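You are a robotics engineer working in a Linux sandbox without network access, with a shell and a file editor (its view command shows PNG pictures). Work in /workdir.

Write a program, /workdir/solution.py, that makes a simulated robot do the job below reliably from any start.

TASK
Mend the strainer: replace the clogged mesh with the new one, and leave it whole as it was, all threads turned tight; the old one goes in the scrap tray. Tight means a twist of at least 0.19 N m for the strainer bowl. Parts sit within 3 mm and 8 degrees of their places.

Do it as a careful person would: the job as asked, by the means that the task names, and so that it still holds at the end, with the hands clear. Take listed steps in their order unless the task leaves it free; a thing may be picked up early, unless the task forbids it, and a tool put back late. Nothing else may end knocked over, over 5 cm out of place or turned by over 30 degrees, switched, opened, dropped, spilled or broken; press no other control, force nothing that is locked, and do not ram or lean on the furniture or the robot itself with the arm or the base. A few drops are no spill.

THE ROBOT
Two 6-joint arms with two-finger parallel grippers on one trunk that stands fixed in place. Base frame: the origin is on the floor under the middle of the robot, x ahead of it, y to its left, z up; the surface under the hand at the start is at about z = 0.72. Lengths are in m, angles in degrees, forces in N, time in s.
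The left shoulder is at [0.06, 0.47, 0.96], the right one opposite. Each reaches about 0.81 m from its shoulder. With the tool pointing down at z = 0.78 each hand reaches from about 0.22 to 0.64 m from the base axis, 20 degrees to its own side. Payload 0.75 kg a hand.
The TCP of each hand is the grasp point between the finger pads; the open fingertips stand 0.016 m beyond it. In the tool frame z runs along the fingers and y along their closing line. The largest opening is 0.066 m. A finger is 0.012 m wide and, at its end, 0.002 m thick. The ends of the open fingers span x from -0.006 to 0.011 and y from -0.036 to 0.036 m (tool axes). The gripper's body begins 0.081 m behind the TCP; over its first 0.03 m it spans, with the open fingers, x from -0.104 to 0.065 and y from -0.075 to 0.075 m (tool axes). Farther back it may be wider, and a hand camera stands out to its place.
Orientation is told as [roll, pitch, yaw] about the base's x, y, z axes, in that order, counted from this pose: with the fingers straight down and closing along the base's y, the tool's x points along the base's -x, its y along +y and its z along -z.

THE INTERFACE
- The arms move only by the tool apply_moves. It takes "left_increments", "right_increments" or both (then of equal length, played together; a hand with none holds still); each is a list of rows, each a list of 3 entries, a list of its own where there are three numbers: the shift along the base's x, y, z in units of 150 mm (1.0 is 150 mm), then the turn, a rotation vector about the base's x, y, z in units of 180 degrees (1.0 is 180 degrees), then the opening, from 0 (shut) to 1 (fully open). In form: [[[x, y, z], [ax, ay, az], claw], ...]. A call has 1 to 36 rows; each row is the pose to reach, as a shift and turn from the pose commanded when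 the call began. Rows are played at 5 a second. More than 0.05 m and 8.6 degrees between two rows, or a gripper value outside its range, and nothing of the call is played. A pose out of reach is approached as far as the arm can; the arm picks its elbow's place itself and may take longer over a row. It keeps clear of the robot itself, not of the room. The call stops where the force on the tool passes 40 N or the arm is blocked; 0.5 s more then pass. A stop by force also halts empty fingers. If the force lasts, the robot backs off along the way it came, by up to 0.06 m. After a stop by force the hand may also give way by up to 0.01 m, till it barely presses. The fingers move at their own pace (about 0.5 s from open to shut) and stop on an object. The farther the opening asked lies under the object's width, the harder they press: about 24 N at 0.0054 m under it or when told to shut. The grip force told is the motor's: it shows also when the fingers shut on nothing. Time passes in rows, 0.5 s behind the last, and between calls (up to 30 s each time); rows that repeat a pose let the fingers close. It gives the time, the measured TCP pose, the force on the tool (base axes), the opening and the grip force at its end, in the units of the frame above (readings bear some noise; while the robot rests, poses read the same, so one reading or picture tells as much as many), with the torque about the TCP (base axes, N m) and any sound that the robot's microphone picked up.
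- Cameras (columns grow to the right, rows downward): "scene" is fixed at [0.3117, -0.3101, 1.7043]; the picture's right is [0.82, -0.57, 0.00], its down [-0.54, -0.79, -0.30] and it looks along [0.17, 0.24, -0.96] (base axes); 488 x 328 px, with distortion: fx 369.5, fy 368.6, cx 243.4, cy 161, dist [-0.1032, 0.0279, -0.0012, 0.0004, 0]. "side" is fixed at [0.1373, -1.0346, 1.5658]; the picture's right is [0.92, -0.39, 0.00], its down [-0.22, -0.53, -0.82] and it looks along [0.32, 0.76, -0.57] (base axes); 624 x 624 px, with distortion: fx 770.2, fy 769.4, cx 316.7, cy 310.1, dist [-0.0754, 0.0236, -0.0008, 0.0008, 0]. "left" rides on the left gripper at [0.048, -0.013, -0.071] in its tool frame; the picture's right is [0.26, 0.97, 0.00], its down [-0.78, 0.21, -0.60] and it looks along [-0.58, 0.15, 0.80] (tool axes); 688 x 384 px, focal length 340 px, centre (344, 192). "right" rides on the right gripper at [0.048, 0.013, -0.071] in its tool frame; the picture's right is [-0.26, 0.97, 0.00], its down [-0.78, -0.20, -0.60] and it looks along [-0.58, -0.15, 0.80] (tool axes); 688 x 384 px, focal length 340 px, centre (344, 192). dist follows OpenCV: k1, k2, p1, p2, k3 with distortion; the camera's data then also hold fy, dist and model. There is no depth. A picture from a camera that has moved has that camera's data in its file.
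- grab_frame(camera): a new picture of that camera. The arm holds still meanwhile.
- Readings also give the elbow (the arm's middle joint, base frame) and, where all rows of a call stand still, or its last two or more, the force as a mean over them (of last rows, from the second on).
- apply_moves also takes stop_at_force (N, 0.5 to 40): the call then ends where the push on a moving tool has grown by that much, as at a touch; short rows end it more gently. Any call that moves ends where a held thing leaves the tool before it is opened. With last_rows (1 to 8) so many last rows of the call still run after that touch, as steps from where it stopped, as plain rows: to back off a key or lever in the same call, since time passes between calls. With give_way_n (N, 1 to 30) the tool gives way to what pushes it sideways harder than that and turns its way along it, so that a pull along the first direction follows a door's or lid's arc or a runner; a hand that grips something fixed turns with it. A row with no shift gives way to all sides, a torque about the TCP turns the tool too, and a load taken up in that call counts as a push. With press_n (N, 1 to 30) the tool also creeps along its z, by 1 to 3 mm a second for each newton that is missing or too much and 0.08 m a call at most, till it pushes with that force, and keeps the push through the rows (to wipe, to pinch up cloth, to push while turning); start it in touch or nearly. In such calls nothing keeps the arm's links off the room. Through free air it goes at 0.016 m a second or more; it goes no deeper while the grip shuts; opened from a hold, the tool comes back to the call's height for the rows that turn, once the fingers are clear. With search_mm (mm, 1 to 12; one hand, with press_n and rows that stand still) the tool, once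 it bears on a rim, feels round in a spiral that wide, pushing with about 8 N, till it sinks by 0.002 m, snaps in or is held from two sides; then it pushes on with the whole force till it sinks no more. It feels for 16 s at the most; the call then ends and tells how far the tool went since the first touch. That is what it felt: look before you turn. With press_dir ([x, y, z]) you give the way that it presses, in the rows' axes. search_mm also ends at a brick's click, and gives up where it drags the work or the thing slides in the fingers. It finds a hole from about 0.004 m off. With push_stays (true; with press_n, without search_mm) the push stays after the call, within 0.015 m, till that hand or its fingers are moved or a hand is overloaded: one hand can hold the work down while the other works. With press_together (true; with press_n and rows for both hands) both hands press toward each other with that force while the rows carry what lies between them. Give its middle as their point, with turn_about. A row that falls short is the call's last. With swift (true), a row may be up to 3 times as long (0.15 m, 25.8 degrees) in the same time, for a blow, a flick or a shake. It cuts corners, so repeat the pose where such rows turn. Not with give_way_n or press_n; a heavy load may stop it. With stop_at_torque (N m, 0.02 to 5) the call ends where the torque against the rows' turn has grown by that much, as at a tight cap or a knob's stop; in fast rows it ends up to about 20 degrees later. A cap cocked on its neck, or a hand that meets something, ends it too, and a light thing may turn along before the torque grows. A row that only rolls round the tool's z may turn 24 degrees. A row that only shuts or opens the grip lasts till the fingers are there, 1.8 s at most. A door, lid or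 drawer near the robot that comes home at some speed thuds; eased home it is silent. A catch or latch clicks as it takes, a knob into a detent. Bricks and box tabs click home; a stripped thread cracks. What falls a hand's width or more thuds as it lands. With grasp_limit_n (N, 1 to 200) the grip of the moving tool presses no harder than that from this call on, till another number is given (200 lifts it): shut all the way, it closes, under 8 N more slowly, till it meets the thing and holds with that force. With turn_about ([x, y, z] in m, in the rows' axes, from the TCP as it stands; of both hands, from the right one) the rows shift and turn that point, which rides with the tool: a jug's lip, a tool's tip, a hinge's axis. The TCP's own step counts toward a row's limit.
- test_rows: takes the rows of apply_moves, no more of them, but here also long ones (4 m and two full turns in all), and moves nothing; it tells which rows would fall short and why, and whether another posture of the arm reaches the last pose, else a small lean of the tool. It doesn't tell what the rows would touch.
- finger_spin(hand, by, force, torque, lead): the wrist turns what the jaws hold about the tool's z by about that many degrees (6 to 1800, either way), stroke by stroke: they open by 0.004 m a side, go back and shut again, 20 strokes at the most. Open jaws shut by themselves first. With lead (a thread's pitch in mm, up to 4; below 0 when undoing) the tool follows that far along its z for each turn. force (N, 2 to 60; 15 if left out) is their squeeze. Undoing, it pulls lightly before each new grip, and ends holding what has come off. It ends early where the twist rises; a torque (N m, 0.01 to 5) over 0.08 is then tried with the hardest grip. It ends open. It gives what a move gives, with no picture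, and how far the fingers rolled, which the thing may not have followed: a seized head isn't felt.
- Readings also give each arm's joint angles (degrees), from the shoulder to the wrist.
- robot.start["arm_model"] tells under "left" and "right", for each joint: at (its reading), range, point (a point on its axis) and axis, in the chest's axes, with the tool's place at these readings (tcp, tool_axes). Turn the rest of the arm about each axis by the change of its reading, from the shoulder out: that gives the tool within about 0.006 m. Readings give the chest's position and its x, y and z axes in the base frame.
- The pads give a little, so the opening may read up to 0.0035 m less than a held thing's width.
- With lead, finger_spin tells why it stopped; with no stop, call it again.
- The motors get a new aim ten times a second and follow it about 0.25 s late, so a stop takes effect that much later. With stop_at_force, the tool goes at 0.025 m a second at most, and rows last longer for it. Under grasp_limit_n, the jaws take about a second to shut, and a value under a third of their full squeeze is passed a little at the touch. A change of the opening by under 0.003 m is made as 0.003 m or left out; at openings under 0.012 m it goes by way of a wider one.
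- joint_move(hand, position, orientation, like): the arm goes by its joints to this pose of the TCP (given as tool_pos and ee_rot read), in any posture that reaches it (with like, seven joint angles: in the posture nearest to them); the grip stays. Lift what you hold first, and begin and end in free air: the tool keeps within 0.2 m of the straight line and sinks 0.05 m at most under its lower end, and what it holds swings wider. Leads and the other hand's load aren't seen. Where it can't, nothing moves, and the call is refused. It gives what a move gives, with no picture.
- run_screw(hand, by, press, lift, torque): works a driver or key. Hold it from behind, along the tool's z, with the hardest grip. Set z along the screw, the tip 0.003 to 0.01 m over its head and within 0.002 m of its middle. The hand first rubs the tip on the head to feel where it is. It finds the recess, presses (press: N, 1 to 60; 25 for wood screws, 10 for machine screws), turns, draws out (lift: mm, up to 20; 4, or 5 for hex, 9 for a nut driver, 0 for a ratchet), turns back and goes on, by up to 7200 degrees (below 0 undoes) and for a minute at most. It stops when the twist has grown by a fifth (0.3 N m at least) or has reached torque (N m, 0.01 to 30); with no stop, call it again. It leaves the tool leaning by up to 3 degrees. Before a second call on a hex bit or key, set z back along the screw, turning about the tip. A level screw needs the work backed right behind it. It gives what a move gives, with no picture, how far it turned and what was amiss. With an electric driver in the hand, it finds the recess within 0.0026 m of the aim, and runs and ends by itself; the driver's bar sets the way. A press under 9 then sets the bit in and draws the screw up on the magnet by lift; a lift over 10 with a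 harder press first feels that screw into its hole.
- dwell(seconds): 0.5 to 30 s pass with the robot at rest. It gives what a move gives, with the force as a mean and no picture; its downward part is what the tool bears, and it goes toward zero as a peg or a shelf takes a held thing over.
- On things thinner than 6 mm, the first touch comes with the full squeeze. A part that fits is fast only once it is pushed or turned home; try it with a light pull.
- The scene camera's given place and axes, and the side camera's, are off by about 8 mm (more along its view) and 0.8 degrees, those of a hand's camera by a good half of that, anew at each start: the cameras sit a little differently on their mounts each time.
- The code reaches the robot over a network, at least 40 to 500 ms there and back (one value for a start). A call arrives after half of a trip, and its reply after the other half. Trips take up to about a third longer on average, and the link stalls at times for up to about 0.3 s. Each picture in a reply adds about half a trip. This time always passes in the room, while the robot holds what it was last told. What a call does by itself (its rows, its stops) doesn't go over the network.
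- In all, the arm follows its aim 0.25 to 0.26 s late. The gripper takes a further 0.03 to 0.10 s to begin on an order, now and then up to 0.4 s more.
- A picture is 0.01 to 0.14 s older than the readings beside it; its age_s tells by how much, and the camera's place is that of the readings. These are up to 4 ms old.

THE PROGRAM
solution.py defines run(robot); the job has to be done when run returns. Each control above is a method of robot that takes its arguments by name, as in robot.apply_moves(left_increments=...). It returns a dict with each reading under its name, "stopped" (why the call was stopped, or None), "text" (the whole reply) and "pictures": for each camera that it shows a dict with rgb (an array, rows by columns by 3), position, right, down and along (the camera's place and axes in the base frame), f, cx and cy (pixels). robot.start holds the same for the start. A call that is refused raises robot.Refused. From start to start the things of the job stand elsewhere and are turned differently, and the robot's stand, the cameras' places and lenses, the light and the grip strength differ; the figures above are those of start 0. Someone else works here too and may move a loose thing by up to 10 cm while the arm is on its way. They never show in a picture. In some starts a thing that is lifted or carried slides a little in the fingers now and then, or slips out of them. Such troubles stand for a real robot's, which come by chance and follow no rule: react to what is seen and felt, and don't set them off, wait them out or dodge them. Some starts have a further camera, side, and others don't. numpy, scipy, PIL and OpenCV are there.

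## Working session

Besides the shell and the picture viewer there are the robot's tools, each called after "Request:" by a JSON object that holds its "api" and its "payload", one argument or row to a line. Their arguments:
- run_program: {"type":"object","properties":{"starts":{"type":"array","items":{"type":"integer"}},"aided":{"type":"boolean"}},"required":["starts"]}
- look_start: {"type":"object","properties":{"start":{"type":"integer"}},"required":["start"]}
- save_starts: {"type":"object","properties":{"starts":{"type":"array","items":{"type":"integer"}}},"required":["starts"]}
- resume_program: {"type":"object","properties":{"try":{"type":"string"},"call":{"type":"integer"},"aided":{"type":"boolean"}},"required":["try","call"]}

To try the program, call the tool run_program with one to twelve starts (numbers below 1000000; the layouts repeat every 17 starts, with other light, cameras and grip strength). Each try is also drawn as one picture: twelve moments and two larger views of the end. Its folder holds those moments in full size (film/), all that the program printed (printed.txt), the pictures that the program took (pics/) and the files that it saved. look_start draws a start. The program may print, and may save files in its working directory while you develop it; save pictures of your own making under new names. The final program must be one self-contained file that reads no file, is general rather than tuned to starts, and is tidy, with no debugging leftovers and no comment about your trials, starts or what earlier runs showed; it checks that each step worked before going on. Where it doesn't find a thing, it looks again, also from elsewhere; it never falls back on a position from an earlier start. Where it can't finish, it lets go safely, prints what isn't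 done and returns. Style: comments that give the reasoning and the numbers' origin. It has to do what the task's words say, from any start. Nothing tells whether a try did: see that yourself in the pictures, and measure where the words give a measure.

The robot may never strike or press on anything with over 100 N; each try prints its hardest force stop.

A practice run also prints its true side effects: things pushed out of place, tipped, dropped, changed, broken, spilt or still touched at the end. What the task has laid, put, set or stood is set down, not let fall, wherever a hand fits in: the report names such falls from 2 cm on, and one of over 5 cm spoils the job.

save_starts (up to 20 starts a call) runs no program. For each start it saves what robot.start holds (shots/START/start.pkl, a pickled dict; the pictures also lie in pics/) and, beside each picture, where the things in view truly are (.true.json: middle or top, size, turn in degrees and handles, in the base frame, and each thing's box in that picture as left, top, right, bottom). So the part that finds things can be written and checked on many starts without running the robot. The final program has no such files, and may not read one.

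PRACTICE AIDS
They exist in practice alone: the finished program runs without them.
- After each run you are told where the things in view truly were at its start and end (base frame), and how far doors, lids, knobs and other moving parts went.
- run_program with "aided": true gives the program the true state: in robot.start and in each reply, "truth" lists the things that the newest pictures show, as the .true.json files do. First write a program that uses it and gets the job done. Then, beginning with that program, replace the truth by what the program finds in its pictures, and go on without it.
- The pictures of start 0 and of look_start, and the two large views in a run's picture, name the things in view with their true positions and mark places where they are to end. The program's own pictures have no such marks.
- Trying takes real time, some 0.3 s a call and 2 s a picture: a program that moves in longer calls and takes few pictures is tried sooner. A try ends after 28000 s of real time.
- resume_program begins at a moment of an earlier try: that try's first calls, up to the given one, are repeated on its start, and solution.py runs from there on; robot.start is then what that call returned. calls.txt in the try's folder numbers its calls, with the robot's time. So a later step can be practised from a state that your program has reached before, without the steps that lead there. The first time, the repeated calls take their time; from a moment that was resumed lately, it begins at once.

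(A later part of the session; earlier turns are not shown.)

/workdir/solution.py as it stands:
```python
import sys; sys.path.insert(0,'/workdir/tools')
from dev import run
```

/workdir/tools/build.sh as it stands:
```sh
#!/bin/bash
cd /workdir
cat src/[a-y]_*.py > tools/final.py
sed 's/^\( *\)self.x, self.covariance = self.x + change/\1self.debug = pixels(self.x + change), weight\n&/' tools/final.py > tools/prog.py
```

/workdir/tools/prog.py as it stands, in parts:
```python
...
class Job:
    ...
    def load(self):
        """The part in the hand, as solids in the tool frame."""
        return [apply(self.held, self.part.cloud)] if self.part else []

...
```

View /workdir/runs/054_start345/film.png

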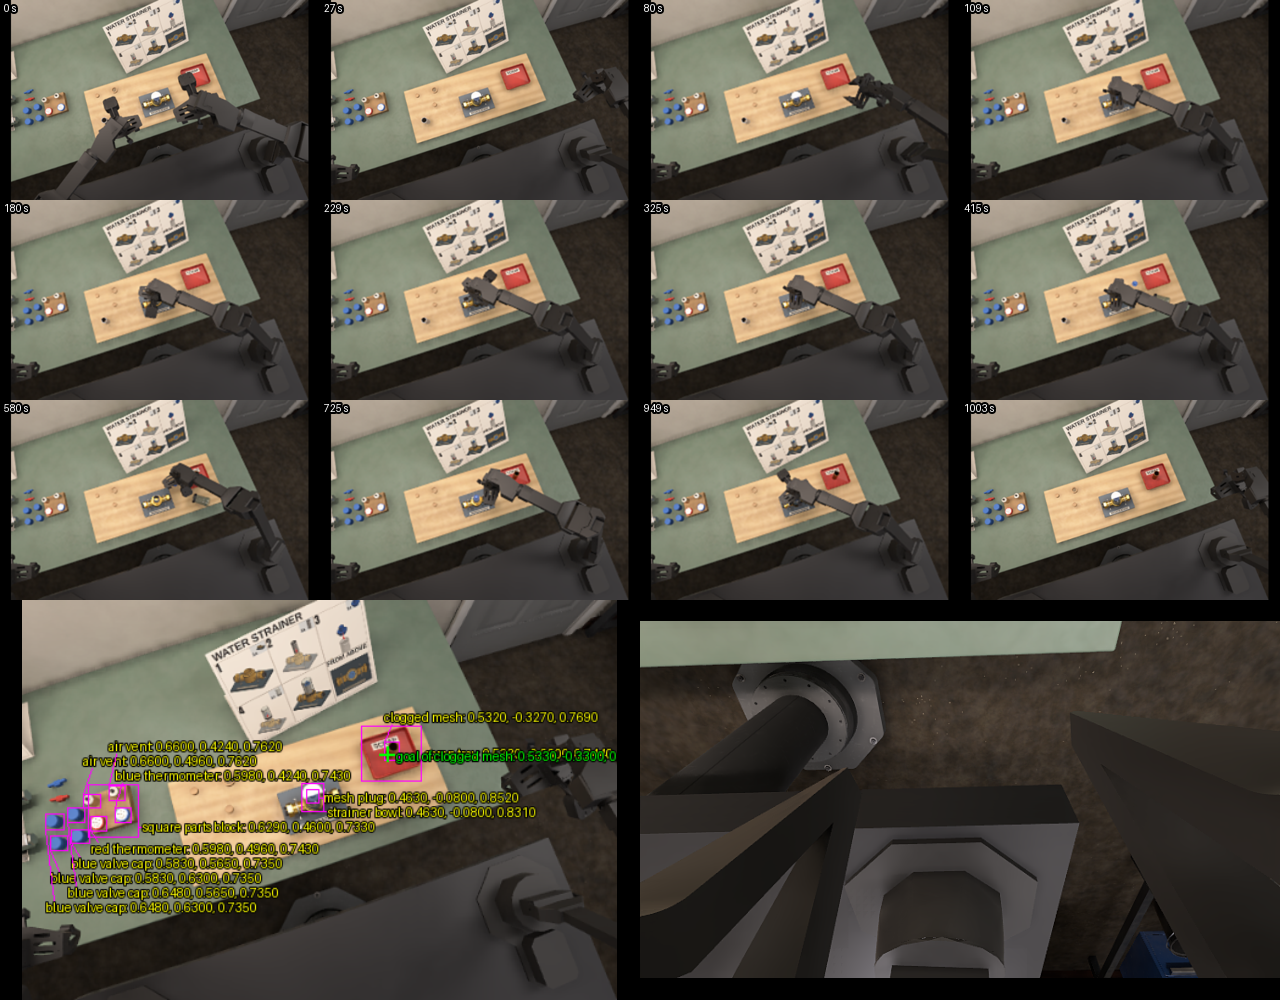

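```bash
cd /workdir; cat > /tmp/l3.py <<'E'
import pickle,numpy as np,sys
L=pickle.load(open('/workdir/runs/%s/log.pkl'%sys.argv[1],'rb')); last=None
for i,(k,kw,r) in enumerate(L):
    T={t['name']:t for t in r.get('truth',[]) or []}
    if sys.argv[2] in T:
        t=T[sys.argv[2]]; now=(t['centre'],t['tilt'])
        if last is None or np.abs(np.array(now[0])-last[0]).max()>.003 or abs(now[1]-last[1])>3: print(i+1,k,list(kw)[:1],r.get('time_s'),now,r.get('right_tool_pos'),r.get('right_ee_rot'),[l for l in r['text'].split('\n') if 'ound' in l],'prev seen',seen if last else '')
        last=now; seen=i+1
E
python3 /tmp/l3.py 054_start345 'strainer bowl'; grep -n -B3 -A32 "PLAN plug right lean 0 roll 160" runs/054_start345/printed.txt | cut -c1-190
```

```text
1 joint_move ['hand'] 1.0 ([0.463, -0.08, 0.831], 0) [0.3093, -0.1719, 1.0855] [-1.0, 0.9, 0.1] [] prev seen 
92 apply_moves ['right_increments'] 287.7 ([0.463, -0.081, 0.844], 1) [0.4588, -0.074, 0.8612] [-1.5, 4.1, -118.4] [] prev seen 91
93 apply_moves ['right_increments'] 291.5 ([0.463, -0.08, 0.923], 0) [0.4592, -0.0737, 0.9403] [-1.4, 4.5, -118.0] [] prev seen 92
95 apply_moves ['right_increments'] 294.4 ([0.464, -0.08, 0.932], 1) [0.4595, -0.0729, 0.9487] [-1.2, 4.9, -117.9] [] prev seen 94
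96 apply_moves ['right_increments'] 300.1 ([0.469, -0.209, 0.843], 0) [0.4666, -0.204, 0.8593] [-1.2, 3.9, -130.9] [] prev seen 95
98 apply_moves ['right_increments'] 304.7 ([0.466, -0.21, 0.782], 0) [0.4636, -0.2054, 0.7983] [-0.9, 3.7, -131.0] [] prev seen 97
99 apply_moves ['right_increments'] 307.2 ([0.466, -0.21, 0.777], 0) [0.4637, -0.2049, 0.7929] [-0.9, 3.9, -131.0] [] prev seen 98
127 apply_moves ['right_increments'] 386.1 ([0.395, -0.308, 0.757], 90) [0.5128, -0.2706, 0.8675] [9.9, -15.6, 19.9] [] prev seen 126
228 apply_moves ['right_increments'] 668.2 ([0.391, -0.307, 0.768], 89) [0.3764, -0.3326, 0.7586] [-2.2, 38.8, -131.9] [] prev seen 227
229 apply_moves ['right_increments'] 671.0 ([0.39, -0.307, 0.783], 89) [0.3763, -0.3324, 0.7745] [-2.2, 39.0, -132.0] [] prev seen 228
231 apply_moves ['right_increments'] 673.9 ([0.387, -0.307, 0.789], 89) [0.3738, -0.3322, 0.7809] [-2.6, 38.7, -132.1] [] prev seen 230
232 apply_moves ['right_increments'] 681.7 ([0.406, -0.279, 0.804], 41) [0.4045, -0.2809, 0.8047] [-29.5, -15.1, -90.0] [] prev seen 231
233 apply_moves ['right_increments'] 685.9 ([0.415, -0.278, 0.801], 1) [0.4066, -0.2763, 0.8016] [0.2, -43.7, -103.3] [] prev seen 232
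235 apply_moves ['right_increments'] 688.7 ([0.415, -0.276, 0.785], 1) [0.4063, -0.2741, 0.7857] [0.9, -43.7, -103.6] [] prev seen 234
236 apply_moves ['right_increments'] 691.4 ([0.416, -0.277, 0.778], 1) [0.4073, -0.2747, 0.7785] [1.1, -43.6, -103.8] [] prev seen 235
246 apply_moves ['right_increments'] 715.4 ([0.417, -0.276, 0.792], 0) [0.4146, -0.2731, 0.8087] [-0.6, 4.4, -135.2] [] prev seen 245
247 apply_moves ['right_increments'] 718.0 ([0.418, -0.276, 0.808], 0) [0.4152, -0.2727, 0.8247] [-0.6, 4.6, -135.2] [] prev seen 246
249 apply_moves ['right_increments'] 725.1 ([0.448, -0.14, 0.914], 1) [0.4439, -0.1339, 0.9319] [-1.5, 3.8, -122.9] [] prev seen 248
251 apply_moves ['right_increments'] 729.7 ([0.463, -0.082, 0.929], 1) [0.459, -0.076, 0.9469] [-1.3, 3.7, -118.1] [] prev seen 250
253 apply_moves ['right_increments'] 732.5 ([0.463, -0.082, 0.926], 1) [0.4589, -0.0751, 0.9437] [-1.9, 3.3, -117.8] [] prev seen 252
257 apply_moves ['right_increments'] 744.3 ([0.463, -0.081, 0.845], 1) [0.4587, -0.075, 0.8653] [-1.7, 3.7, -118.6] [] prev seen 256
259 apply_moves ['right_increments'] 746.8 ([0.463, -0.081, 0.842], 1) [0.4589, -0.0747, 0.8623] [-1.5, 3.5, -118.5] [] prev seen 258
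260 apply_moves ['right_increments'] 749.0 ([0.463, -0.08, 0.845], 1) [0.459, -0.074, 0.8646] [-1.5, 3.8, -118.5] [] prev seen 259
261 apply_moves ['right_increments'] 752.8 ([0.463, -0.08, 0.837], 0) [0.4591, -0.0736, 0.8567] [-1.4, 4.2, -118.5] [] prev seen 260
185-    go c182 t542 travel [25.0 -162.2 927.6] miss [-0.4 0.3 -2.7] F [1.3 0.4 -0.4] w 0.066 st 0.407 lag [0.1 -1.4 -0.5] 
186-look#41 c183 survey right 180/186 ok chg [-0.0 0.6 0.2] stand [-0.5 0.9] true [0.0 0.0] -90.0
187-  track plug True 1.0 at [67.5 -128.4 744.7] tilt 0 err [-0.5 0.6 0.7] truetilt 0
188:PLAN plug right lean 0 roll 160 open 66 tilt 0 spot [-0.5 0.9 840.0]
189-    go c186 t563 travel [64.6 -128.9 865.4] miss [0.1 0.6 0.0] F [4.6 3.1 0.1] w 0.066 st 0.535 lag [-0.0 -1.4 -0.6] 
190-look#42 c187 approach right 112/119 ok chg [0.5 0.0 1.1] stand [-0.5 0.9] true [0.0 0.0] -90.0
191-  search bowl merit 0.39 at [-188.9 -41.9 764.0] tilt 0 err [-120.9 186.1 7.0] truetilt 90
192-  watch bowl at [4.1 -129.0 776.3] tilt 0 err [72.1 99.0 19.3] truetilt 90
193-    go c188 t568 travel [64.6 -128.9 785.2] miss [1.6 1.0 1.0] F [5.2 2.5 -0.7] w 0.066 st 0.525 lag [0.0 -1.4 -0.5] 
194-look#43 c189 approach right 69/75 ok chg [0.9 -0.7 -0.2] stand [-0.4 1.0] true [0.0 0.0] -90.0
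195-  track plug True 1.0 at [68.7 -129.4 745.2] tilt 0 err [0.7 -0.4 1.2] truetilt 0
196-    go c190 t572 approach [65.7 -129.9 762.7] miss [-0.7 -0.1 1.0] F [-2.9 -2.5 -0.6] w 0.066 st 0.524 lag [0.0 -1.3 -0.8] 
197-    go c191 t574 settle [65.7 -129.9 762.7] miss [1.9 1.1 0.1] F [5.6 3.4 -1.4] w 0.066 st 0.524 lag [-0.0 -1.6 -0.3] 
198-    go c192 t576 settle [65.7 -129.9 762.7] miss [0.2 -0.2 0.9] F [-0.6 0.3 -0.5] w 0.066 st 0.524 lag [-0.0 -1.5 -0.5] 
199-    go c193 t578 settle [65.7 -129.9 762.7] miss [-0.6 -0.1 -1.2] F [-3.9 -2.2 -2.2] w 0.066 st 0.524 lag [-0.0 -1.6 -0.7] 
200-    go c194 t580 settle [65.7 -129.9 762.7] miss [0.6 0.7 0.6] F [6.5 4.4 -1.3] w 0.066 st 0.524 lag [-0.0 -1.4 -0.4] 
201-  shut 0.0134
202-    go c196 t584 take [65.7 -129.5 777.5] miss [-0.2 -0.6 -1.0] F [4.1 0.8 -1.5] w 0.0134 st 0.525 lag [0.0 -1.6 -0.5] 
203-    go c197 t587 take [65.7 -129.5 793.5] miss [0.9 -0.4 -2.6] F [7.8 3.3 -0.2] w 0.0134 st 0.525 lag [0.1 -1.7 -0.6] 
204-look#44 c198 take right 28/29 ok chg [-0.0 0.0 -0.0] stand [-0.4 1.0] true [0.0 0.0] -90.0
205-  feel plug slid 0.7 share 1.00 at [69.1 -129.3 772.8] tilt 0 err [1.1 -0.3 0.8] truetilt 0
206-    go c199 t592 bring [21.9 -46.6 884.6] miss [1.7 -0.3 4.8] F [0.8 0.5 0.3] w 0.0134 st 0.549 lag [0.1 -1.2 -0.6] 
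207-look#45 c200 bring right 49/49 ok chg [-1.1 1.4 -0.9] stand [-0.4 1.0] true [0.0 0.0] -90.0
208-  feel plug slid 0.4 share 1.00 at [25.3 -44.4 870.8] tilt 0 err [0.3 0.6 -0.2] truetilt 1
209-    go c201 t596 bring [-2.9 -0.3 898.1] miss [0.7 0.8 1.8] F [2.3 1.1 -1.1] w 0.0134 st 0.564 lag [-0.0 -1.8 -0.0] 
210-look#46 c202 bring right 72/72 ok chg [0.3 -0.3 -0.1] stand [-0.3 1.0] true [0.0 0.0] -90.0
211-  feel plug slid 0.3 share 0.97 at [0.8 1.5 882.3] tilt 0 err [-0.2 1.5 0.3] truetilt 0
212-    go c203 t598 settle [-3.0 -0.2 899.8] miss [0.6 -0.1 0.2] F [5.6 4.8 0.4] w 0.0134 st 0.565 lag [-0.0 -1.7 -0.3] 
213-    go c204 t601 insert [-3.0 -0.2 883.0] miss [0.6 -0.5 1.3] F [3.2 3.7 0.2] w 0.0134 st 0.561 lag [-0.1 -1.5 -0.5] 
214-look#47 c205 look_at_strainer right 67/67 ok chg [-0.1 0.2 0.3] stand [-0.3 1.0] true [0.0 0.0] -90.0
215-  feel plug slid 0.6 share 0.79 at [0.5 0.8 867.6] tilt 0 err [0.5 0.8 0.6] truetilt 0
216-    go c206 t603 settle [-3.4 -0.3 880.6] miss [0.0 -1.2 -0.6] F [3.1 4.3 0.5] w 0.0134 st 0.560 lag [0.0 -1.5 -0.8] 
217-    go c207 t605 settle [-3.4 -0.3 880.6] miss [-0.2 1.1 -0.2] F [-0.7 0.4 -1.3] w 0.0134 st 0.560 lag [-0.1 -1.7 -0.5] 
218-    go c208 t608 settle [-3.4 -0.3 880.6] miss [0.6 1.4 0.4] F [7.7 7.8 1.8] w 0.0134 st 0.560 lag [0.0 -1.7 -0.5] 
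219-    go c209 t610 settle [-3.4 -0.3 880.6] miss [0.2 0.1 2.3] F [1.8 1.5 0.6] w 0.0134 st 0.560 lag [0.0 -1.6 -0.5] 
220-    go c210 t614 insert [-3.4 -0.3 862.6] miss [1.4 1.0 7.7] F [-0.5 -0.2 2.3] w 0.0134 st 0.556 lag [0.0 -1.1 -0.4] 
```

```bash
cd /workdir; grep -n -B32 -A6 " c127 " runs/054_start345/printed.txt | cut -c1-190; python3 - <<'E'
import pickle,numpy as np
L=pickle.load(open('/workdir/runs/054_start345/log.pkl','rb'))
for i in range(118,130):
    k,kw,r=L[i]; T={t['name']:t for t in r.get('truth',[]) or []}
    print(i+1,k,len(kw.get('right_increments',[])),r.get('time_s'),r.get('right_tool_pos'),r.get('right_ee_rot'),r.get('right_joint angles'),[(n,T[n]['centre'],T[n]['tilt']) for n in('strainer bowl','mesh plug') if n in T])
k,kw,r=L[126]; print(np.round([np.r_[np.array(x[0])*150,np.array(x[1])*180] for x in kw['right_increments']]))
E
```

```text
119 apply_moves 15 364.2 [0.5261, -0.2025, 0.8048] [-4.5, 0.5, 155.8] [29.0, 44.5, 0.0, 70.9, 2.6, 60.8, -128.0] [('strainer bowl', [0.466, -0.21, 0.776], 0), ('mesh plug', [0.531, -0.209, 0.785], 1)]
120 grab_frame 0 None None None None [('strainer bowl', [0.466, -0.21, 0.776], 0), ('mesh plug', [0.531, -0.209, 0.785], 1)]
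121 apply_moves 13 367.6 [0.5251, -0.2028, 0.7686] [-4.2, 0.2, 155.6] [29.0, 48.2, 0.0, 71.4, 2.8, 57.0, -128.1] [('strainer bowl', [0.466, -0.21, 0.776], 0), ('mesh plug', [0.53, -0.209, 0.749], 0)]
122 apply_moves 9 370.0 [0.526, -0.2021, 0.7642] [-4.6, 0.5, 155.6] [29.0, 48.5, 0.0, 71.7, 2.7, 55.8, -128.1] [('strainer bowl', [0.466, -0.21, 0.776], 0), ('mesh plug', [0.531, -0.209, 0.744], 0)]
123 apply_moves 3 371.6 [0.5257, -0.2022, 0.7641] [-4.6, 0.5, 155.6] [29.1, 48.5, 0.0, 71.7, 2.7, 55.8, -128.1] [('strainer bowl', [0.466, -0.21, 0.776], 0), ('mesh plug', [0.531, -0.209, 0.744], 0)]
124 apply_moves 11 374.4 [0.5257, -0.2023, 0.7852] [-4.5, 0.5, 155.7] [29.0, 46.3, 0.0, 71.5, 2.7, 58.3, -128.1] [('strainer bowl', [0.466, -0.21, 0.776], 0), ('mesh plug', [0.531, -0.209, 0.744], 0)]
125 grab_frame 0 None None None None [('strainer bowl', [0.466, -0.21, 0.776], 0), ('mesh plug', [0.531, -0.209, 0.744], 0)]
126 apply_moves 15 378.2 [0.5249, -0.2033, 0.8619] [-4.7, 0.5, 156.1] [28.9, 39.4, 0.0, 68.7, 2.6, 67.9, -128.2] [('strainer bowl', [0.466, -0.21, 0.776], 0), ('mesh plug', [0.531, -0.209, 0.744], 0)]
127 apply_moves 36 386.1 [0.5128, -0.2706, 0.8675] [9.9, -15.6, 19.9] [19.8, 25.0, 0.0, 94.9, 14.0, 45.4, -10.2] [('strainer bowl', [0.395, -0.308, 0.757], 90), ('mesh plug', [0.531, -0.209, 0.744], 0)]
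128 apply_moves 36 393.9 [0.4867, -0.3433, 0.9199] [13.7, 28.9, -116.6] [10.6, 6.9, 0.0, 115.5, 26.5, 31.3, 111.1] [('strainer bowl', [0.395, -0.308, 0.757], 90), ('mesh plug', [0.531, -0.209, 0.744], 0)]
129 apply_moves 16 397.7 [0.481, -0.3552, 0.9339] [-1.1, 33.8, -148.4] [9.2, 3.3, 0.0, 118.1, 27.5, 30.1, 136.7] [('strainer bowl', [0.395, -0.308, 0.757], 90), ('mesh plug', [0.531, -0.209, 0.744], 0)]
130 grab_frame 0 None None None None [('strainer bowl', [0.395, -0.308, 0.757], 90), ('mesh plug', [0.531, -0.209, 0.744], 0)]
[[   0.   -1.    4.    1.   -0.   -2.]
 [  -0.   -2.    6.    1.   -0.   -5.]
 [  -0.   -3.    8.    2.   -0.   -8.]
 [  -1.   -5.    9.    3.   -0.  -12.]
 [  -1.   -7.   10.    3.    0.  -15.]
 [  -1.   -9.   10.    4.    0.  -19.]
 [  -2.  -10.   11.    5.    1.  -23.]
 [  -2.  -12.   11.    5.    1.  -27.]
 [  -2.  -14.   11.    6.    1.  -30.]
 [  -2.  -16.   11.    7.    2.  -34.]
 [  -3.  -18.   11.    7.    2.  -38.]
 [  -3.  -20.   11.    8.    3.  -42.]
 [  -3.  -22.   11.    9.    3.  -46.]
 [  -4.  -24.   11.   10.    3.  -49.]
 [  -4.  -26.   11.   10.    4.  -53.]
 [  -4.  -28.   11.   11.    4.  -57.]
 [  -5.  -30.   11.   12.    5.  -61.]
 [  -5.  -32.   11.   12.    5.  -64.]
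 [  -5.  -34.   11.   13.    6.  -68.]
 [  -6.  -36.   11.   14.    6.  -72.]
 [  -6.  -38.   11.   15.    7.  -76.]
 [  -6.  -40.   11.   15.    8.  -80.]
 [  -7.  -42.   11.   16.    8.  -83.]
 [  -7.  -44.   11.   17.    9.  -87.]
 [  -8.  -47.   11.   18.   10.  -91.]
 [  -8.  -49.   11.   18.   10.  -95.]
 [  -8.  -51.   11.   19.   11.  -98.]
 [  -9.  -53.   11.   20.   12. -102.]
 [  -9.  -55.   11.   21.   13. -106.]
 [ -10.  -57.   11.   21.   14. -109.]
 [ -10.  -59.   11.   22.   15. -113.]
 [ -11.  -62.   11.   23.   15. -117.]
 [ -11.  -64.   11.   24.   16. -121.]
 [ -12.  -66.   11.   24.   17. -124.]
 [ -12.  -68.   11.   25.   18. -128.]
 [ -13.  -70.   11.   26.   20. -132.]]
```

```bash
cd /workdir; tools/build.sh; cp tools/final.py solution.py; awk 'length>120' solution.py; python3 -m pyflakes solution.py 2>&1 | head; wc -l solution.py
```

```text
python3.13: No module named pyflakes
1920 solution.py
```

Request:
{"api": "run_program", "payload": {
  "starts": [353,354,355,356,357,358,359,360,361,362,363,364]
}}

```text
start 353: the program ran to its end; ended at 1036 s after 377 calls; force stops 0; side effects: none; picture: runs/055_start353/film.png
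truly, at the start (base frame, m): new mesh middle [0.366, 0.063, 0.765], turned -146.0 degrees; mesh plug middle [0.413, -0.13, 0.852], turned -90.0 degrees; strainer bowl middle [0.413, -0.13, 0.831], turned -90.0 degrees; clogged mesh middle [0.413, -0.13, 0.815], turned -90.0 degrees; scrap tray top [0.483, -0.38, 0.736], turned -90.0 degrees; strainer stand middle [0.413, -0.13, 0.765], turned -90.0 degrees; scrap tray middle [0.483, -0.38, 0.744], turned -90.0 degrees; strainer kit board middle [0.453, -0.13, 0.732], turned -90.0 degrees
truly, at the end (base frame, m): new mesh middle [0.413, -0.13, 0.815], turned -102.0 degrees; mesh plug middle [0.414, -0.129, 0.852], turned -89.0 degrees; strainer bowl middle [0.413, -0.13, 0.831], turned -46.0 degrees; clogged mesh middle [0.482, -0.381, 0.769], turned -123.0 degrees; scrap tray top [0.483, -0.38, 0.736], turned -90.0 degrees; scrap tray middle [0.483, -0.38, 0.744], turned -90.0 degrees; blue valve cap middle [0.533, 0.515, 0.735], turned -90.0 degrees; red thermometer middle [0.548, 0.446, 0.743], turned -90.0 degrees; blue valve cap middle [0.533, 0.58, 0.735], turned -90.0 degrees; blue thermometer middle [0.548, 0.374, 0.743], turned -90.0 degrees; air vent middle [0.61, 0.446, 0.762], turned -90.0 degrees; blue valve cap middle [0.598, 0.515, 0.735], turned -90.0 degrees; square parts block middle [0.579, 0.41, 0.733], turned -90.0 degrees; blue valve cap middle [0.598, 0.58, 0.735], turned -90.0 degrees; air vent middle [0.61, 0.374, 0.762], turned -90.0 degrees; red handle middle [0.661, 0.555, 0.73], turned -94.0 degrees
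Trying again: the new mesh hangs askew over the strainer.
The strainer is mended.

start 354: the program ran to its end; ended at 998 s after 347 calls; force stops 0; side effects: none; picture: runs/055_start354/film.png
truly, at the start (base frame, m): new mesh middle [0.478, 0.171, 0.765], turned 101.0 degrees; mesh plug middle [0.463, -0.08, 0.852], turned -90.0 degrees; strainer bowl middle [0.463, -0.08, 0.831], turned -90.0 degrees; clogged mesh middle [0.463, -0.08, 0.815], turned -90.0 degrees; scrap tray top [0.533, -0.33, 0.736], turned -90.0 degrees; strainer stand middle [0.463, -0.08, 0.765], turned -90.0 degrees; scrap tray middle [0.533, -0.33, 0.744], turned -90.0 degrees; strainer kit board middle [0.503, -0.08, 0.732], turned -90.0 degrees
truly, at the end (base frame, m): new mesh middle [0.463, -0.079, 0.815], turned 83.0 degrees; mesh plug middle [0.463, -0.079, 0.852], turned 6.0 degrees; strainer bowl middle [0.463, -0.08, 0.831], turned -31.0 degrees; clogged mesh middle [0.531, -0.328, 0.769], turned -118.0 degrees; scrap tray top [0.533, -0.33, 0.736], turned -90.0 degrees; scrap tray middle [0.533, -0.33, 0.744], turned -90.0 degrees; red thermometer middle [0.598, 0.496, 0.743], turned -90.0 degrees; blue valve cap middle [0.583, 0.565, 0.735], turned -90.0 degrees; blue thermometer middle [0.598, 0.424, 0.743], turned -90.0 degrees; blue valve cap middle [0.583, 0.63, 0.735], turned -90.0 degrees; square parts block middle [0.629, 0.46, 0.733], turned -90.0 degrees; air vent middle [0.66, 0.496, 0.762], turned -90.0 degrees; air vent middle [0.66, 0.424, 0.762], turned -90.0 degrees; blue valve cap middle [0.648, 0.565, 0.735], turned -90.0 degrees; blue valve cap middle [0.648, 0.63, 0.735], turned -90.0 degrees
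The strainer is mended.

start 355: the program ran to its end; ended at 997 s after 349 calls; force stops 0; side effects: none; picture: runs/055_start355/film.png
truly, at the start (base frame, m): new mesh middle [0.478, 0.123, 0.765], turned -132.0 degrees; mesh plug middle [0.413, -0.03, 0.852], turned -90.0 degrees; strainer bowl middle [0.413, -0.03, 0.831], turned -90.0 degrees; clogged mesh middle [0.413, -0.03, 0.815], turned -90.0 degrees; scrap tray top [0.483, -0.28, 0.736], turned -90.0 degrees; strainer stand middle [0.413, -0.03, 0.765], turned -90.0 degrees; strainer kit board middle [0.453, -0.03, 0.732], turned -90.0 degrees; scrap tray middle [0.483, -0.28, 0.744], turned -90.0 degrees
truly, at the end (base frame, m): new mesh middle [0.413, -0.03, 0.815], turned -148.0 degrees; mesh plug middle [0.413, -0.03, 0.852], turned -5.0 degrees; strainer bowl middle [0.413, -0.03, 0.831], turned -69.0 degrees; clogged mesh middle [0.483, -0.278, 0.769], turned -121.0 degrees; scrap tray top [0.483, -0.28, 0.736], turned -90.0 degrees; blue thermometer middle [0.548, 0.474, 0.743], turned -90.0 degrees; red thermometer middle [0.548, 0.546, 0.743], turned -90.0 degrees; blue valve cap middle [0.533, 0.615, 0.735], turned -90.0 degrees; square parts block middle [0.579, 0.51, 0.733], turned -90.0 degrees; scrap tray middle [0.483, -0.28, 0.744], turned -90.0 degrees; air vent middle [0.61, 0.474, 0.762], turned -90.0 degrees; air vent middle [0.61, 0.546, 0.762], turned -90.0 degrees; blue valve cap middle [0.533, 0.68, 0.735], turned -90.0 degrees; blue valve cap middle [0.598, 0.615, 0.735], turned -90.0 degrees; blue valve cap middle [0.598, 0.68, 0.735], turned -90.0 degrees
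The strainer is mended.

start 356: the program ran to its end; ended at 956 s after 353 calls; force stops 0; side effects: none; picture: runs/055_start356/film.png
truly, at the start (base frame, m): new mesh middle [0.48, 0.043, 0.765], turned 107.0 degrees; mesh plug middle [0.463, -0.08, 0.852], turned -90.0 degrees; strainer bowl middle [0.463, -0.08, 0.831], turned -90.0 degrees; clogged mesh middle [0.463, -0.08, 0.815], turned -90.0 degrees; scrap tray top [0.533, -0.33, 0.736], turned -90.0 degrees; strainer stand middle [0.463, -0.08, 0.765], turned -90.0 degrees; strainer kit board middle [0.503, -0.08, 0.732], turned -90.0 degrees; scrap tray middle [0.533, -0.33, 0.744], turned -90.0 degrees
truly, at the end (base frame, m): new mesh middle [0.462, -0.08, 0.815], turned 95.0 degrees; mesh plug middle [0.462, -0.079, 0.852], turned 7.0 degrees; strainer bowl middle [0.463, -0.08, 0.831], turned -56.0 degrees; clogged mesh middle [0.532, -0.327, 0.769], turned -118.0 degrees; scrap tray top [0.533, -0.33, 0.736], turned -90.0 degrees; red thermometer middle [0.598, 0.496, 0.743], turned -90.0 degrees; scrap tray middle [0.533, -0.33, 0.744], turned -90.0 degrees; blue thermometer middle [0.598, 0.424, 0.743], turned -90.0 degrees; blue valve cap middle [0.583, 0.565, 0.735], turned -90.0 degrees; square parts block middle [0.629, 0.46, 0.733], turned -90.0 degrees; air vent middle [0.66, 0.496, 0.762], turned -90.0 degrees; air vent middle [0.66, 0.424, 0.762], turned -90.0 degrees; blue valve cap middle [0.648, 0.565, 0.735], turned -90.0 degrees; blue valve cap middle [0.648, 0.63, 0.735], turned -90.0 degrees
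The strainer is mended.

start 357: the program ran to its end; ended at 1090 s after 448 calls; force stops 0; side effects: none; picture: runs/055_start357/film.png
truly, at the start (base frame, m): new mesh middle [0.463, 0.127, 0.765], turned 153.0 degrees; mesh plug middle [0.513, -0.08, 0.852], turned -90.0 degrees; strainer bowl middle [0.513, -0.08, 0.831], turned -90.0 degrees; clogged mesh middle [0.513, -0.08, 0.815], turned -90.0 degrees; scrap tray top [0.583, -0.33, 0.736], turned -90.0 degrees; strainer stand middle [0.513, -0.08, 0.765], turned -90.0 degrees; strainer kit board middle [0.553, -0.08, 0.732], turned -90.0 degrees; scrap tray middle [0.583, -0.33, 0.744], turned -90.0 degrees
truly, at the end (base frame, m): new mesh middle [0.515, -0.078, 0.815], turned 144.0 degrees; mesh plug middle [0.515, -0.078, 0.852], turned -88.0 degrees; strainer bowl middle [0.515, -0.078, 0.831], turned 144.0 degrees; clogged mesh middle [0.583, -0.326, 0.769], turned -116.0 degrees; scrap tray top [0.584, -0.329, 0.736], turned -90.0 degrees; scrap tray middle [0.584, -0.329, 0.744], turned -90.0 degrees; blue thermometer middle [0.648, 0.424, 0.743], turned -90.0 degrees
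The strainer is mended.

start 358: the program ran to its end; ended at 968 s after 366 calls; force stops 0; side effects: none; picture: runs/055_start358/film.png
truly, at the start (base frame, m): new mesh middle [0.405, 0.122, 0.765], turned -11.0 degrees; mesh plug middle [0.413, -0.03, 0.852], turned -90.0 degrees; strainer bowl middle [0.413, -0.03, 0.831], turned -90.0 degrees; clogged mesh middle [0.413, -0.03, 0.815], turned -90.0 degrees; scrap tray top [0.483, -0.28, 0.736], turned -90.0 degrees; strainer stand middle [0.413, -0.03, 0.765], turned -90.0 degrees; scrap tray middle [0.483, -0.28, 0.744], turned -90.0 degrees; strainer kit board middle [0.453, -0.03, 0.732], turned -90.0 degrees; leaflet middle [0.764, -0.128, 0.853], turned -88.0 degrees
truly, at the end (base frame, m): new mesh middle [0.412, -0.031, 0.815], turned -28.0 degrees; mesh plug middle [0.412, -0.031, 0.852], turned 4.0 degrees; strainer bowl middle [0.413, -0.031, 0.831], turned -28.0 degrees; clogged mesh middle [0.482, -0.277, 0.769], turned -118.0 degrees; scrap tray top [0.483, -0.28, 0.736], turned -90.0 degrees; blue thermometer middle [0.548, 0.474, 0.743], turned -90.0 degrees; red thermometer middle [0.548, 0.546, 0.743], turned -90.0 degrees; blue valve cap middle [0.533, 0.615, 0.735], turned -90.0 degrees; scrap tray middle [0.483, -0.28, 0.744], turned -90.0 degrees; square parts block middle [0.579, 0.51, 0.733], turned -90.0 degrees; air vent middle [0.61, 0.474, 0.762], turned -90.0 degrees; air vent middle [0.61, 0.546, 0.762], turned -90.0 degrees; blue valve cap middle [0.533, 0.68, 0.735], turned -90.0 degrees; blue valve cap middle [0.598, 0.615, 0.735], turned -90.0 degrees; blue valve cap middle [0.598, 0.68, 0.735], turned -90.0 degrees
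The strainer is mended.

start 359: the program ran to its end; ended at 1143 s after 380 calls; force stops 0; side effects: none; picture: runs/055_start359/film.png
truly, at the start (base frame, m): new mesh middle [0.553, 0.086, 0.765], turned 95.0 degrees; mesh plug middle [0.463, -0.08, 0.852], turned -90.0 degrees; strainer bowl middle [0.463, -0.08, 0.831], turned -90.0 degrees; clogged mesh middle [0.463, -0.08, 0.815], turned -90.0 degrees; scrap tray top [0.533, -0.33, 0.736], turned -90.0 degrees; strainer stand middle [0.463, -0.08, 0.765], turned -90.0 degrees; scrap tray middle [0.533, -0.33, 0.744], turned -90.0 degrees; strainer kit board middle [0.503, -0.08, 0.732], turned -90.0 degrees
truly, at the end (base frame, m): new mesh middle [0.463, -0.079, 0.815], turned 86.0 degrees; mesh plug middle [0.463, -0.08, 0.852], turned 6.0 degrees; strainer bowl middle [0.463, -0.08, 0.831], turned -75.0 degrees; clogged mesh middle [0.534, -0.327, 0.769], turned -118.0 degrees; scrap tray top [0.533, -0.33, 0.736], turned -90.0 degrees; scrap tray middle [0.533, -0.33, 0.744], turned -90.0 degrees; red thermometer middle [0.598, 0.496, 0.743], turned -90.0 degrees; blue valve cap middle [0.583, 0.565, 0.735], turned -90.0 degrees; blue thermometer middle [0.598, 0.424, 0.743], turned -90.0 degrees; square parts block middle [0.629, 0.46, 0.733], turned -90.0 degrees; air vent middle [0.66, 0.496, 0.762], turned -90.0 degrees; air vent middle [0.66, 0.424, 0.762], turned -90.0 degrees; blue valve cap middle [0.648, 0.565, 0.735], turned -90.0 degrees
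The strainer is mended.

start 360: the program ran to its end; ended at 862 s after 327 calls; force stops 0; side effects: none; picture: runs/055_start360/film.png
truly, at the start (base frame, m): new mesh middle [0.495, 0.131, 0.765], turned -26.0 degrees; mesh plug middle [0.413, -0.13, 0.852], turned -90.0 degrees; strainer bowl middle [0.413, -0.13, 0.831], turned -90.0 degrees; clogged mesh middle [0.413, -0.13, 0.815], turned -90.0 degrees; scrap tray top [0.483, -0.38, 0.736], turned -90.0 degrees; scrap tray middle [0.483, -0.38, 0.744], turned -90.0 degrees; strainer stand middle [0.413, -0.13, 0.765], turned -90.0 degrees; strainer kit board middle [0.453, -0.13, 0.732], turned -90.0 degrees
truly, at the end (base frame, m): new mesh middle [0.413, -0.13, 0.815], turned -47.0 degrees; mesh plug middle [0.413, -0.129, 0.852], turned -89.0 degrees; strainer bowl middle [0.413, -0.13, 0.831], turned -30.0 degrees; clogged mesh middle [0.483, -0.377, 0.769], turned -122.0 degrees; scrap tray top [0.483, -0.38, 0.736], turned -90.0 degrees; scrap tray middle [0.483, -0.38, 0.744], turned -90.0 degrees; blue valve cap middle [0.533, 0.515, 0.735], turned -90.0 degrees; red thermometer middle [0.548, 0.446, 0.743], turned -90.0 degrees; blue valve cap middle [0.533, 0.58, 0.735], turned -90.0 degrees; blue thermometer middle [0.548, 0.374, 0.743], turned -90.0 degrees; air vent middle [0.61, 0.446, 0.762], turned -90.0 degrees; blue valve cap middle [0.598, 0.515, 0.735], turned -90.0 degrees; square parts block middle [0.579, 0.41, 0.733], turned -90.0 degrees; blue valve cap middle [0.598, 0.58, 0.735], turned -90.0 degrees; air vent middle [0.61, 0.374, 0.762], turned -90.0 degrees; red handle middle [0.661, 0.555, 0.73], turned -94.0 degrees
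The strainer is mended.

start 361: the program ran to its end; ended at 1057 s after 362 calls; force stops 0; side effects: none; picture: runs/055_start361/film.png
truly, at the start (base frame, m): new mesh middle [0.428, 0.204, 0.765], turned 177.0 degrees; mesh plug middle [0.413, -0.03, 0.852], turned -90.0 degrees; strainer bowl middle [0.413, -0.03, 0.831], turned -90.0 degrees; clogged mesh middle [0.413, -0.03, 0.815], turned -90.0 degrees; scrap tray top [0.483, -0.28, 0.736], turned -90.0 degrees; strainer stand middle [0.413, -0.03, 0.765], turned -90.0 degrees; strainer kit board middle [0.453, -0.03, 0.732], turned -90.0 degrees; scrap tray middle [0.483, -0.28, 0.744], turned -90.0 degrees
truly, at the end (base frame, m): new mesh middle [0.413, -0.03, 0.815], turned 154.0 degrees; mesh plug middle [0.413, -0.031, 0.852], turned 37.0 degrees; strainer bowl middle [0.413, -0.03, 0.831], turned -75.0 degrees; clogged mesh middle [0.482, -0.277, 0.769], turned -118.0 degrees; scrap tray top [0.483, -0.28, 0.736], turned -90.0 degrees; blue thermometer middle [0.548, 0.474, 0.743], turned -90.0 degrees; red thermometer middle [0.548, 0.546, 0.743], turned -90.0 degrees; blue valve cap middle [0.533, 0.615, 0.735], turned -90.0 degrees; square parts block middle [0.579, 0.51, 0.733], turned -90.0 degrees; air vent middle [0.61, 0.474, 0.762], turned -90.0 degrees; scrap tray middle [0.483, -0.28, 0.744], turned -90.0 degrees; air vent middle [0.61, 0.546, 0.762], turned -90.0 degrees; blue valve cap middle [0.533, 0.68, 0.735], turned -90.0 degrees; blue valve cap middle [0.598, 0.615, 0.735], turned -90.0 degrees; blue valve cap middle [0.598, 0.68, 0.735], turned -90.0 degrees
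The strainer is mended.

start 362: the program ran to its end; ended at 995 s after 347 calls; force stops 0; side effects: none; picture: runs/055_start362/film.png
truly, at the start (base frame, m): new mesh middle [0.447, 0.204, 0.765], turned -56.0 degrees; mesh plug middle [0.463, -0.08, 0.852], turned -90.0 degrees; strainer bowl middle [0.463, -0.08, 0.831], turned -90.0 degrees; clogged mesh middle [0.463, -0.08, 0.815], turned -90.0 degrees; scrap tray top [0.533, -0.33, 0.736], turned -90.0 degrees; strainer stand middle [0.463, -0.08, 0.765], turned -90.0 degrees; scrap tray middle [0.533, -0.33, 0.744], turned -90.0 degrees; strainer kit board middle [0.503, -0.08, 0.732], turned -90.0 degrees
truly, at the end (base frame, m): new mesh middle [0.463, -0.08, 0.815], turned -76.0 degrees; mesh plug middle [0.463, -0.08, 0.852], turned -160.0 degrees; strainer bowl middle [0.463, -0.08, 0.831], turned -57.0 degrees; clogged mesh middle [0.532, -0.327, 0.769], turned -118.0 degrees; scrap tray top [0.533, -0.33, 0.736], turned -90.0 degrees; scrap tray middle [0.533, -0.33, 0.744], turned -90.0 degrees; red thermometer middle [0.598, 0.496, 0.743], turned -90.0 degrees; blue valve cap middle [0.583, 0.565, 0.735], turned -90.0 degrees; blue thermometer middle [0.598, 0.424, 0.743], turned -90.0 degrees; blue valve cap middle [0.583, 0.63, 0.735], turned -90.0 degrees; square parts block middle [0.629, 0.46, 0.733], turned -90.0 degrees; air vent middle [0.66, 0.496, 0.762], turned -90.0 degrees; air vent middle [0.66, 0.424, 0.762], turned -90.0 degrees; blue valve cap middle [0.648, 0.565, 0.735], turned -90.0 degrees; blue valve cap middle [0.648, 0.63, 0.735], turned -90.0 degrees
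Trying again: something has been moved.
The strainer is mended.

start 363: the program ran to its end; ended at 1035 s after 365 calls; force stops 0; side effects: none; picture: runs/055_start363/film.png
truly, at the start (base frame, m): new mesh middle [0.525, 0.216, 0.765], turned 73.0 degrees; mesh plug middle [0.463, -0.08, 0.852], turned -90.0 degrees; strainer bowl middle [0.463, -0.08, 0.831], turned -90.0 degrees; clogged mesh middle [0.463, -0.08, 0.815], turned -90.0 degrees; scrap tray top [0.533, -0.33, 0.736], turned -90.0 degrees; strainer stand middle [0.463, -0.08, 0.765], turned -90.0 degrees; scrap tray middle [0.533, -0.33, 0.744], turned -90.0 degrees; strainer kit board middle [0.503, -0.08, 0.732], turned -90.0 degrees
truly, at the end (base frame, m): new mesh middle [0.464, -0.08, 0.815], turned 52.0 degrees; mesh plug middle [0.464, -0.08, 0.852], turned 7.0 degrees; strainer bowl middle [0.464, -0.08, 0.831], turned -49.0 degrees; clogged mesh middle [0.532, -0.328, 0.769], turned -119.0 degrees; scrap tray top [0.534, -0.33, 0.736], turned -90.0 degrees; red thermometer middle [0.598, 0.496, 0.743], turned -90.0 degrees; scrap tray middle [0.534, -0.33, 0.744], turned -90.0 degrees; blue valve cap middle [0.583, 0.565, 0.735], turned -90.0 degrees; blue thermometer middle [0.598, 0.424, 0.743], turned -90.0 degrees; blue valve cap middle [0.583, 0.63, 0.735], turned -90.0 degrees; square parts block middle [0.629, 0.46, 0.733], turned -90.0 degrees; air vent middle [0.66, 0.496, 0.762], turned -90.0 degrees; air vent middle [0.66, 0.424, 0.762], turned -90.0 degrees; blue valve cap middle [0.648, 0.565, 0.735], turned -90.0 degrees; blue valve cap middle [0.648, 0.63, 0.735], turned -90.0 degrees
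The strainer is mended.

start 364: the program ran to its end; ended at 938 s after 329 calls; force stops 0; side effects: none; picture: runs/055_start364/film.png
truly, at the start (base frame, m): new mesh middle [0.438, 0.099, 0.765], turned -122.0 degrees; mesh plug middle [0.413, -0.13, 0.852], turned -90.0 degrees; strainer bowl middle [0.413, -0.13, 0.831], turned -90.0 degrees; clogged mesh middle [0.413, -0.13, 0.815], turned -90.0 degrees; scrap tray top [0.483, -0.38, 0.736], turned -90.0 degrees; strainer stand middle [0.413, -0.13, 0.765], turned -90.0 degrees; strainer kit board middle [0.453, -0.13, 0.732], turned -90.0 degrees; scrap tray middle [0.483, -0.38, 0.744], turned -90.0 degrees
truly, at the end (base frame, m): new mesh middle [0.413, -0.13, 0.815], turned -137.0 degrees; mesh plug middle [0.412, -0.13, 0.852], turned -89.0 degrees; strainer bowl middle [0.413, -0.13, 0.831], turned -30.0 degrees; clogged mesh middle [0.482, -0.377, 0.769], turned -122.0 degrees; scrap tray top [0.483, -0.38, 0.736], turned -90.0 degrees; scrap tray middle [0.483, -0.38, 0.744], turned -90.0 degrees; blue valve cap middle [0.533, 0.515, 0.735], turned -90.0 degrees; red thermometer middle [0.548, 0.446, 0.743], turned -90.0 degrees; blue valve cap middle [0.533, 0.58, 0.735], turned -90.0 degrees; blue thermometer middle [0.548, 0.374, 0.743], turned -90.0 degrees; air vent middle [0.61, 0.446, 0.762], turned -90.0 degrees; square parts block middle [0.579, 0.41, 0.733], turned -90.0 degrees; blue valve cap middle [0.598, 0.515, 0.735], turned -90.0 degrees; blue valve cap middle [0.598, 0.58, 0.735], turned -90.0 degrees; air vent middle [0.61, 0.374, 0.762], turned -90.0 degrees; red handle middle [0.661, 0.555, 0.73], turned -94.0 degrees
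The strainer is mended.
```

```bash
cd /workdir; cmp solution.py tools/final.py && cmp solution.py runs/055_start353/solution.py && echo same; cp -r src old/src_ctx10b; cat runs/055_start353/printed.txt; grep -n -i "open(\|pickle\|truth\|debug\|start [0-9]\|trial\|earlier run\|import " solution.py; ls runs/055_start353/pics | wc -l
```

```text
same
Trying again: the new mesh hangs askew over the strainer.
The strainer is mended.
13:from itertools import product
15:import cv2
16:import numpy as np
17:from scipy.spatial import ConvexHull
18:from scipy.spatial.transform import Rotation
251:            trials = np.vstack([pool, pool[random.integers(len(pool), size=1500)]
253:            at = np.clip(np.round(trials @ jacobian.T).astype(int) + self.reach, 0, 2 * self.reach)
254:            merit = soft[rows, at].mean(1) - 0.002 * (((x + trials) @ stiffness) * (x + trials)).sum(1)
255:            pool, slack = trials[np.argsort(-merit)[:50]], slack / 1.5
176
```

View /workdir/runs/055_start353/film.png

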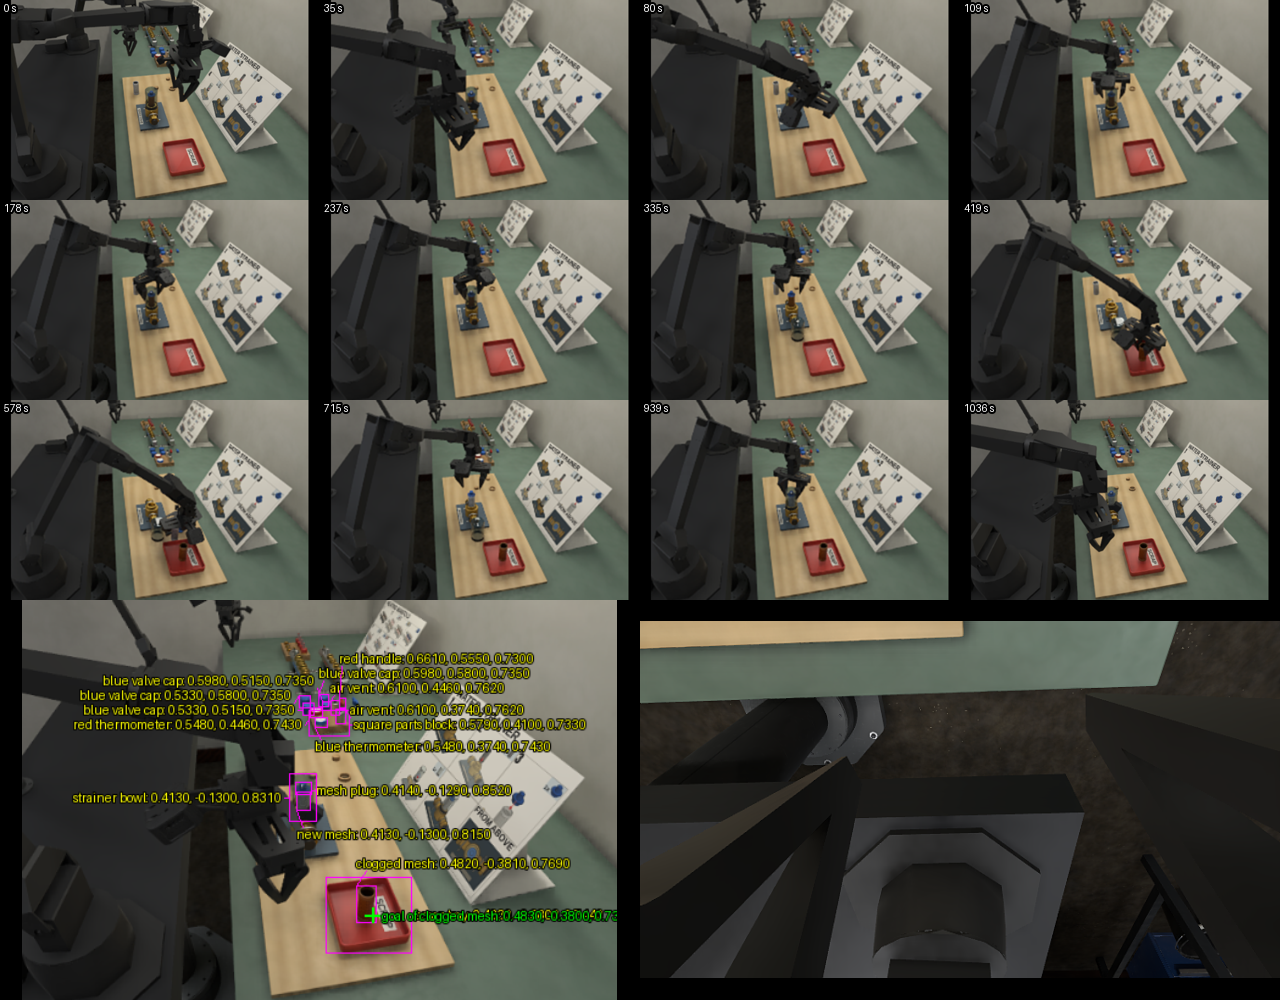

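```bash
cd /workdir; python3 - <<'E'
import glob,cv2,numpy as np,re
t={int(l.split()[0]):float(l.split()[1]) for l in open('runs/055_start353/calls.txt') if l.split()[0].isdigit()}
fs=[f for f in sorted(glob.glob('runs/055_start353/pics/*.png')) if 470<t.get(int(re.findall(r'(\d+)_\w+\.png',f)[0]),0)<600]
ims=[]
for f in fs[:12]:
    im=cv2.resize(cv2.imread(f),(516,288)); cv2.putText(im,f[-14:],(3,14),0,.5,(0,255,255),1); ims.append(im)
ims+=[ims[0]*0]*(12-len(ims)); cv2.imwrite('view/m.png',np.vstack([np.hstack(ims[i:i+3]) for i in range(0,12,3)])); print(len(fs))
E
```

```text
12
```

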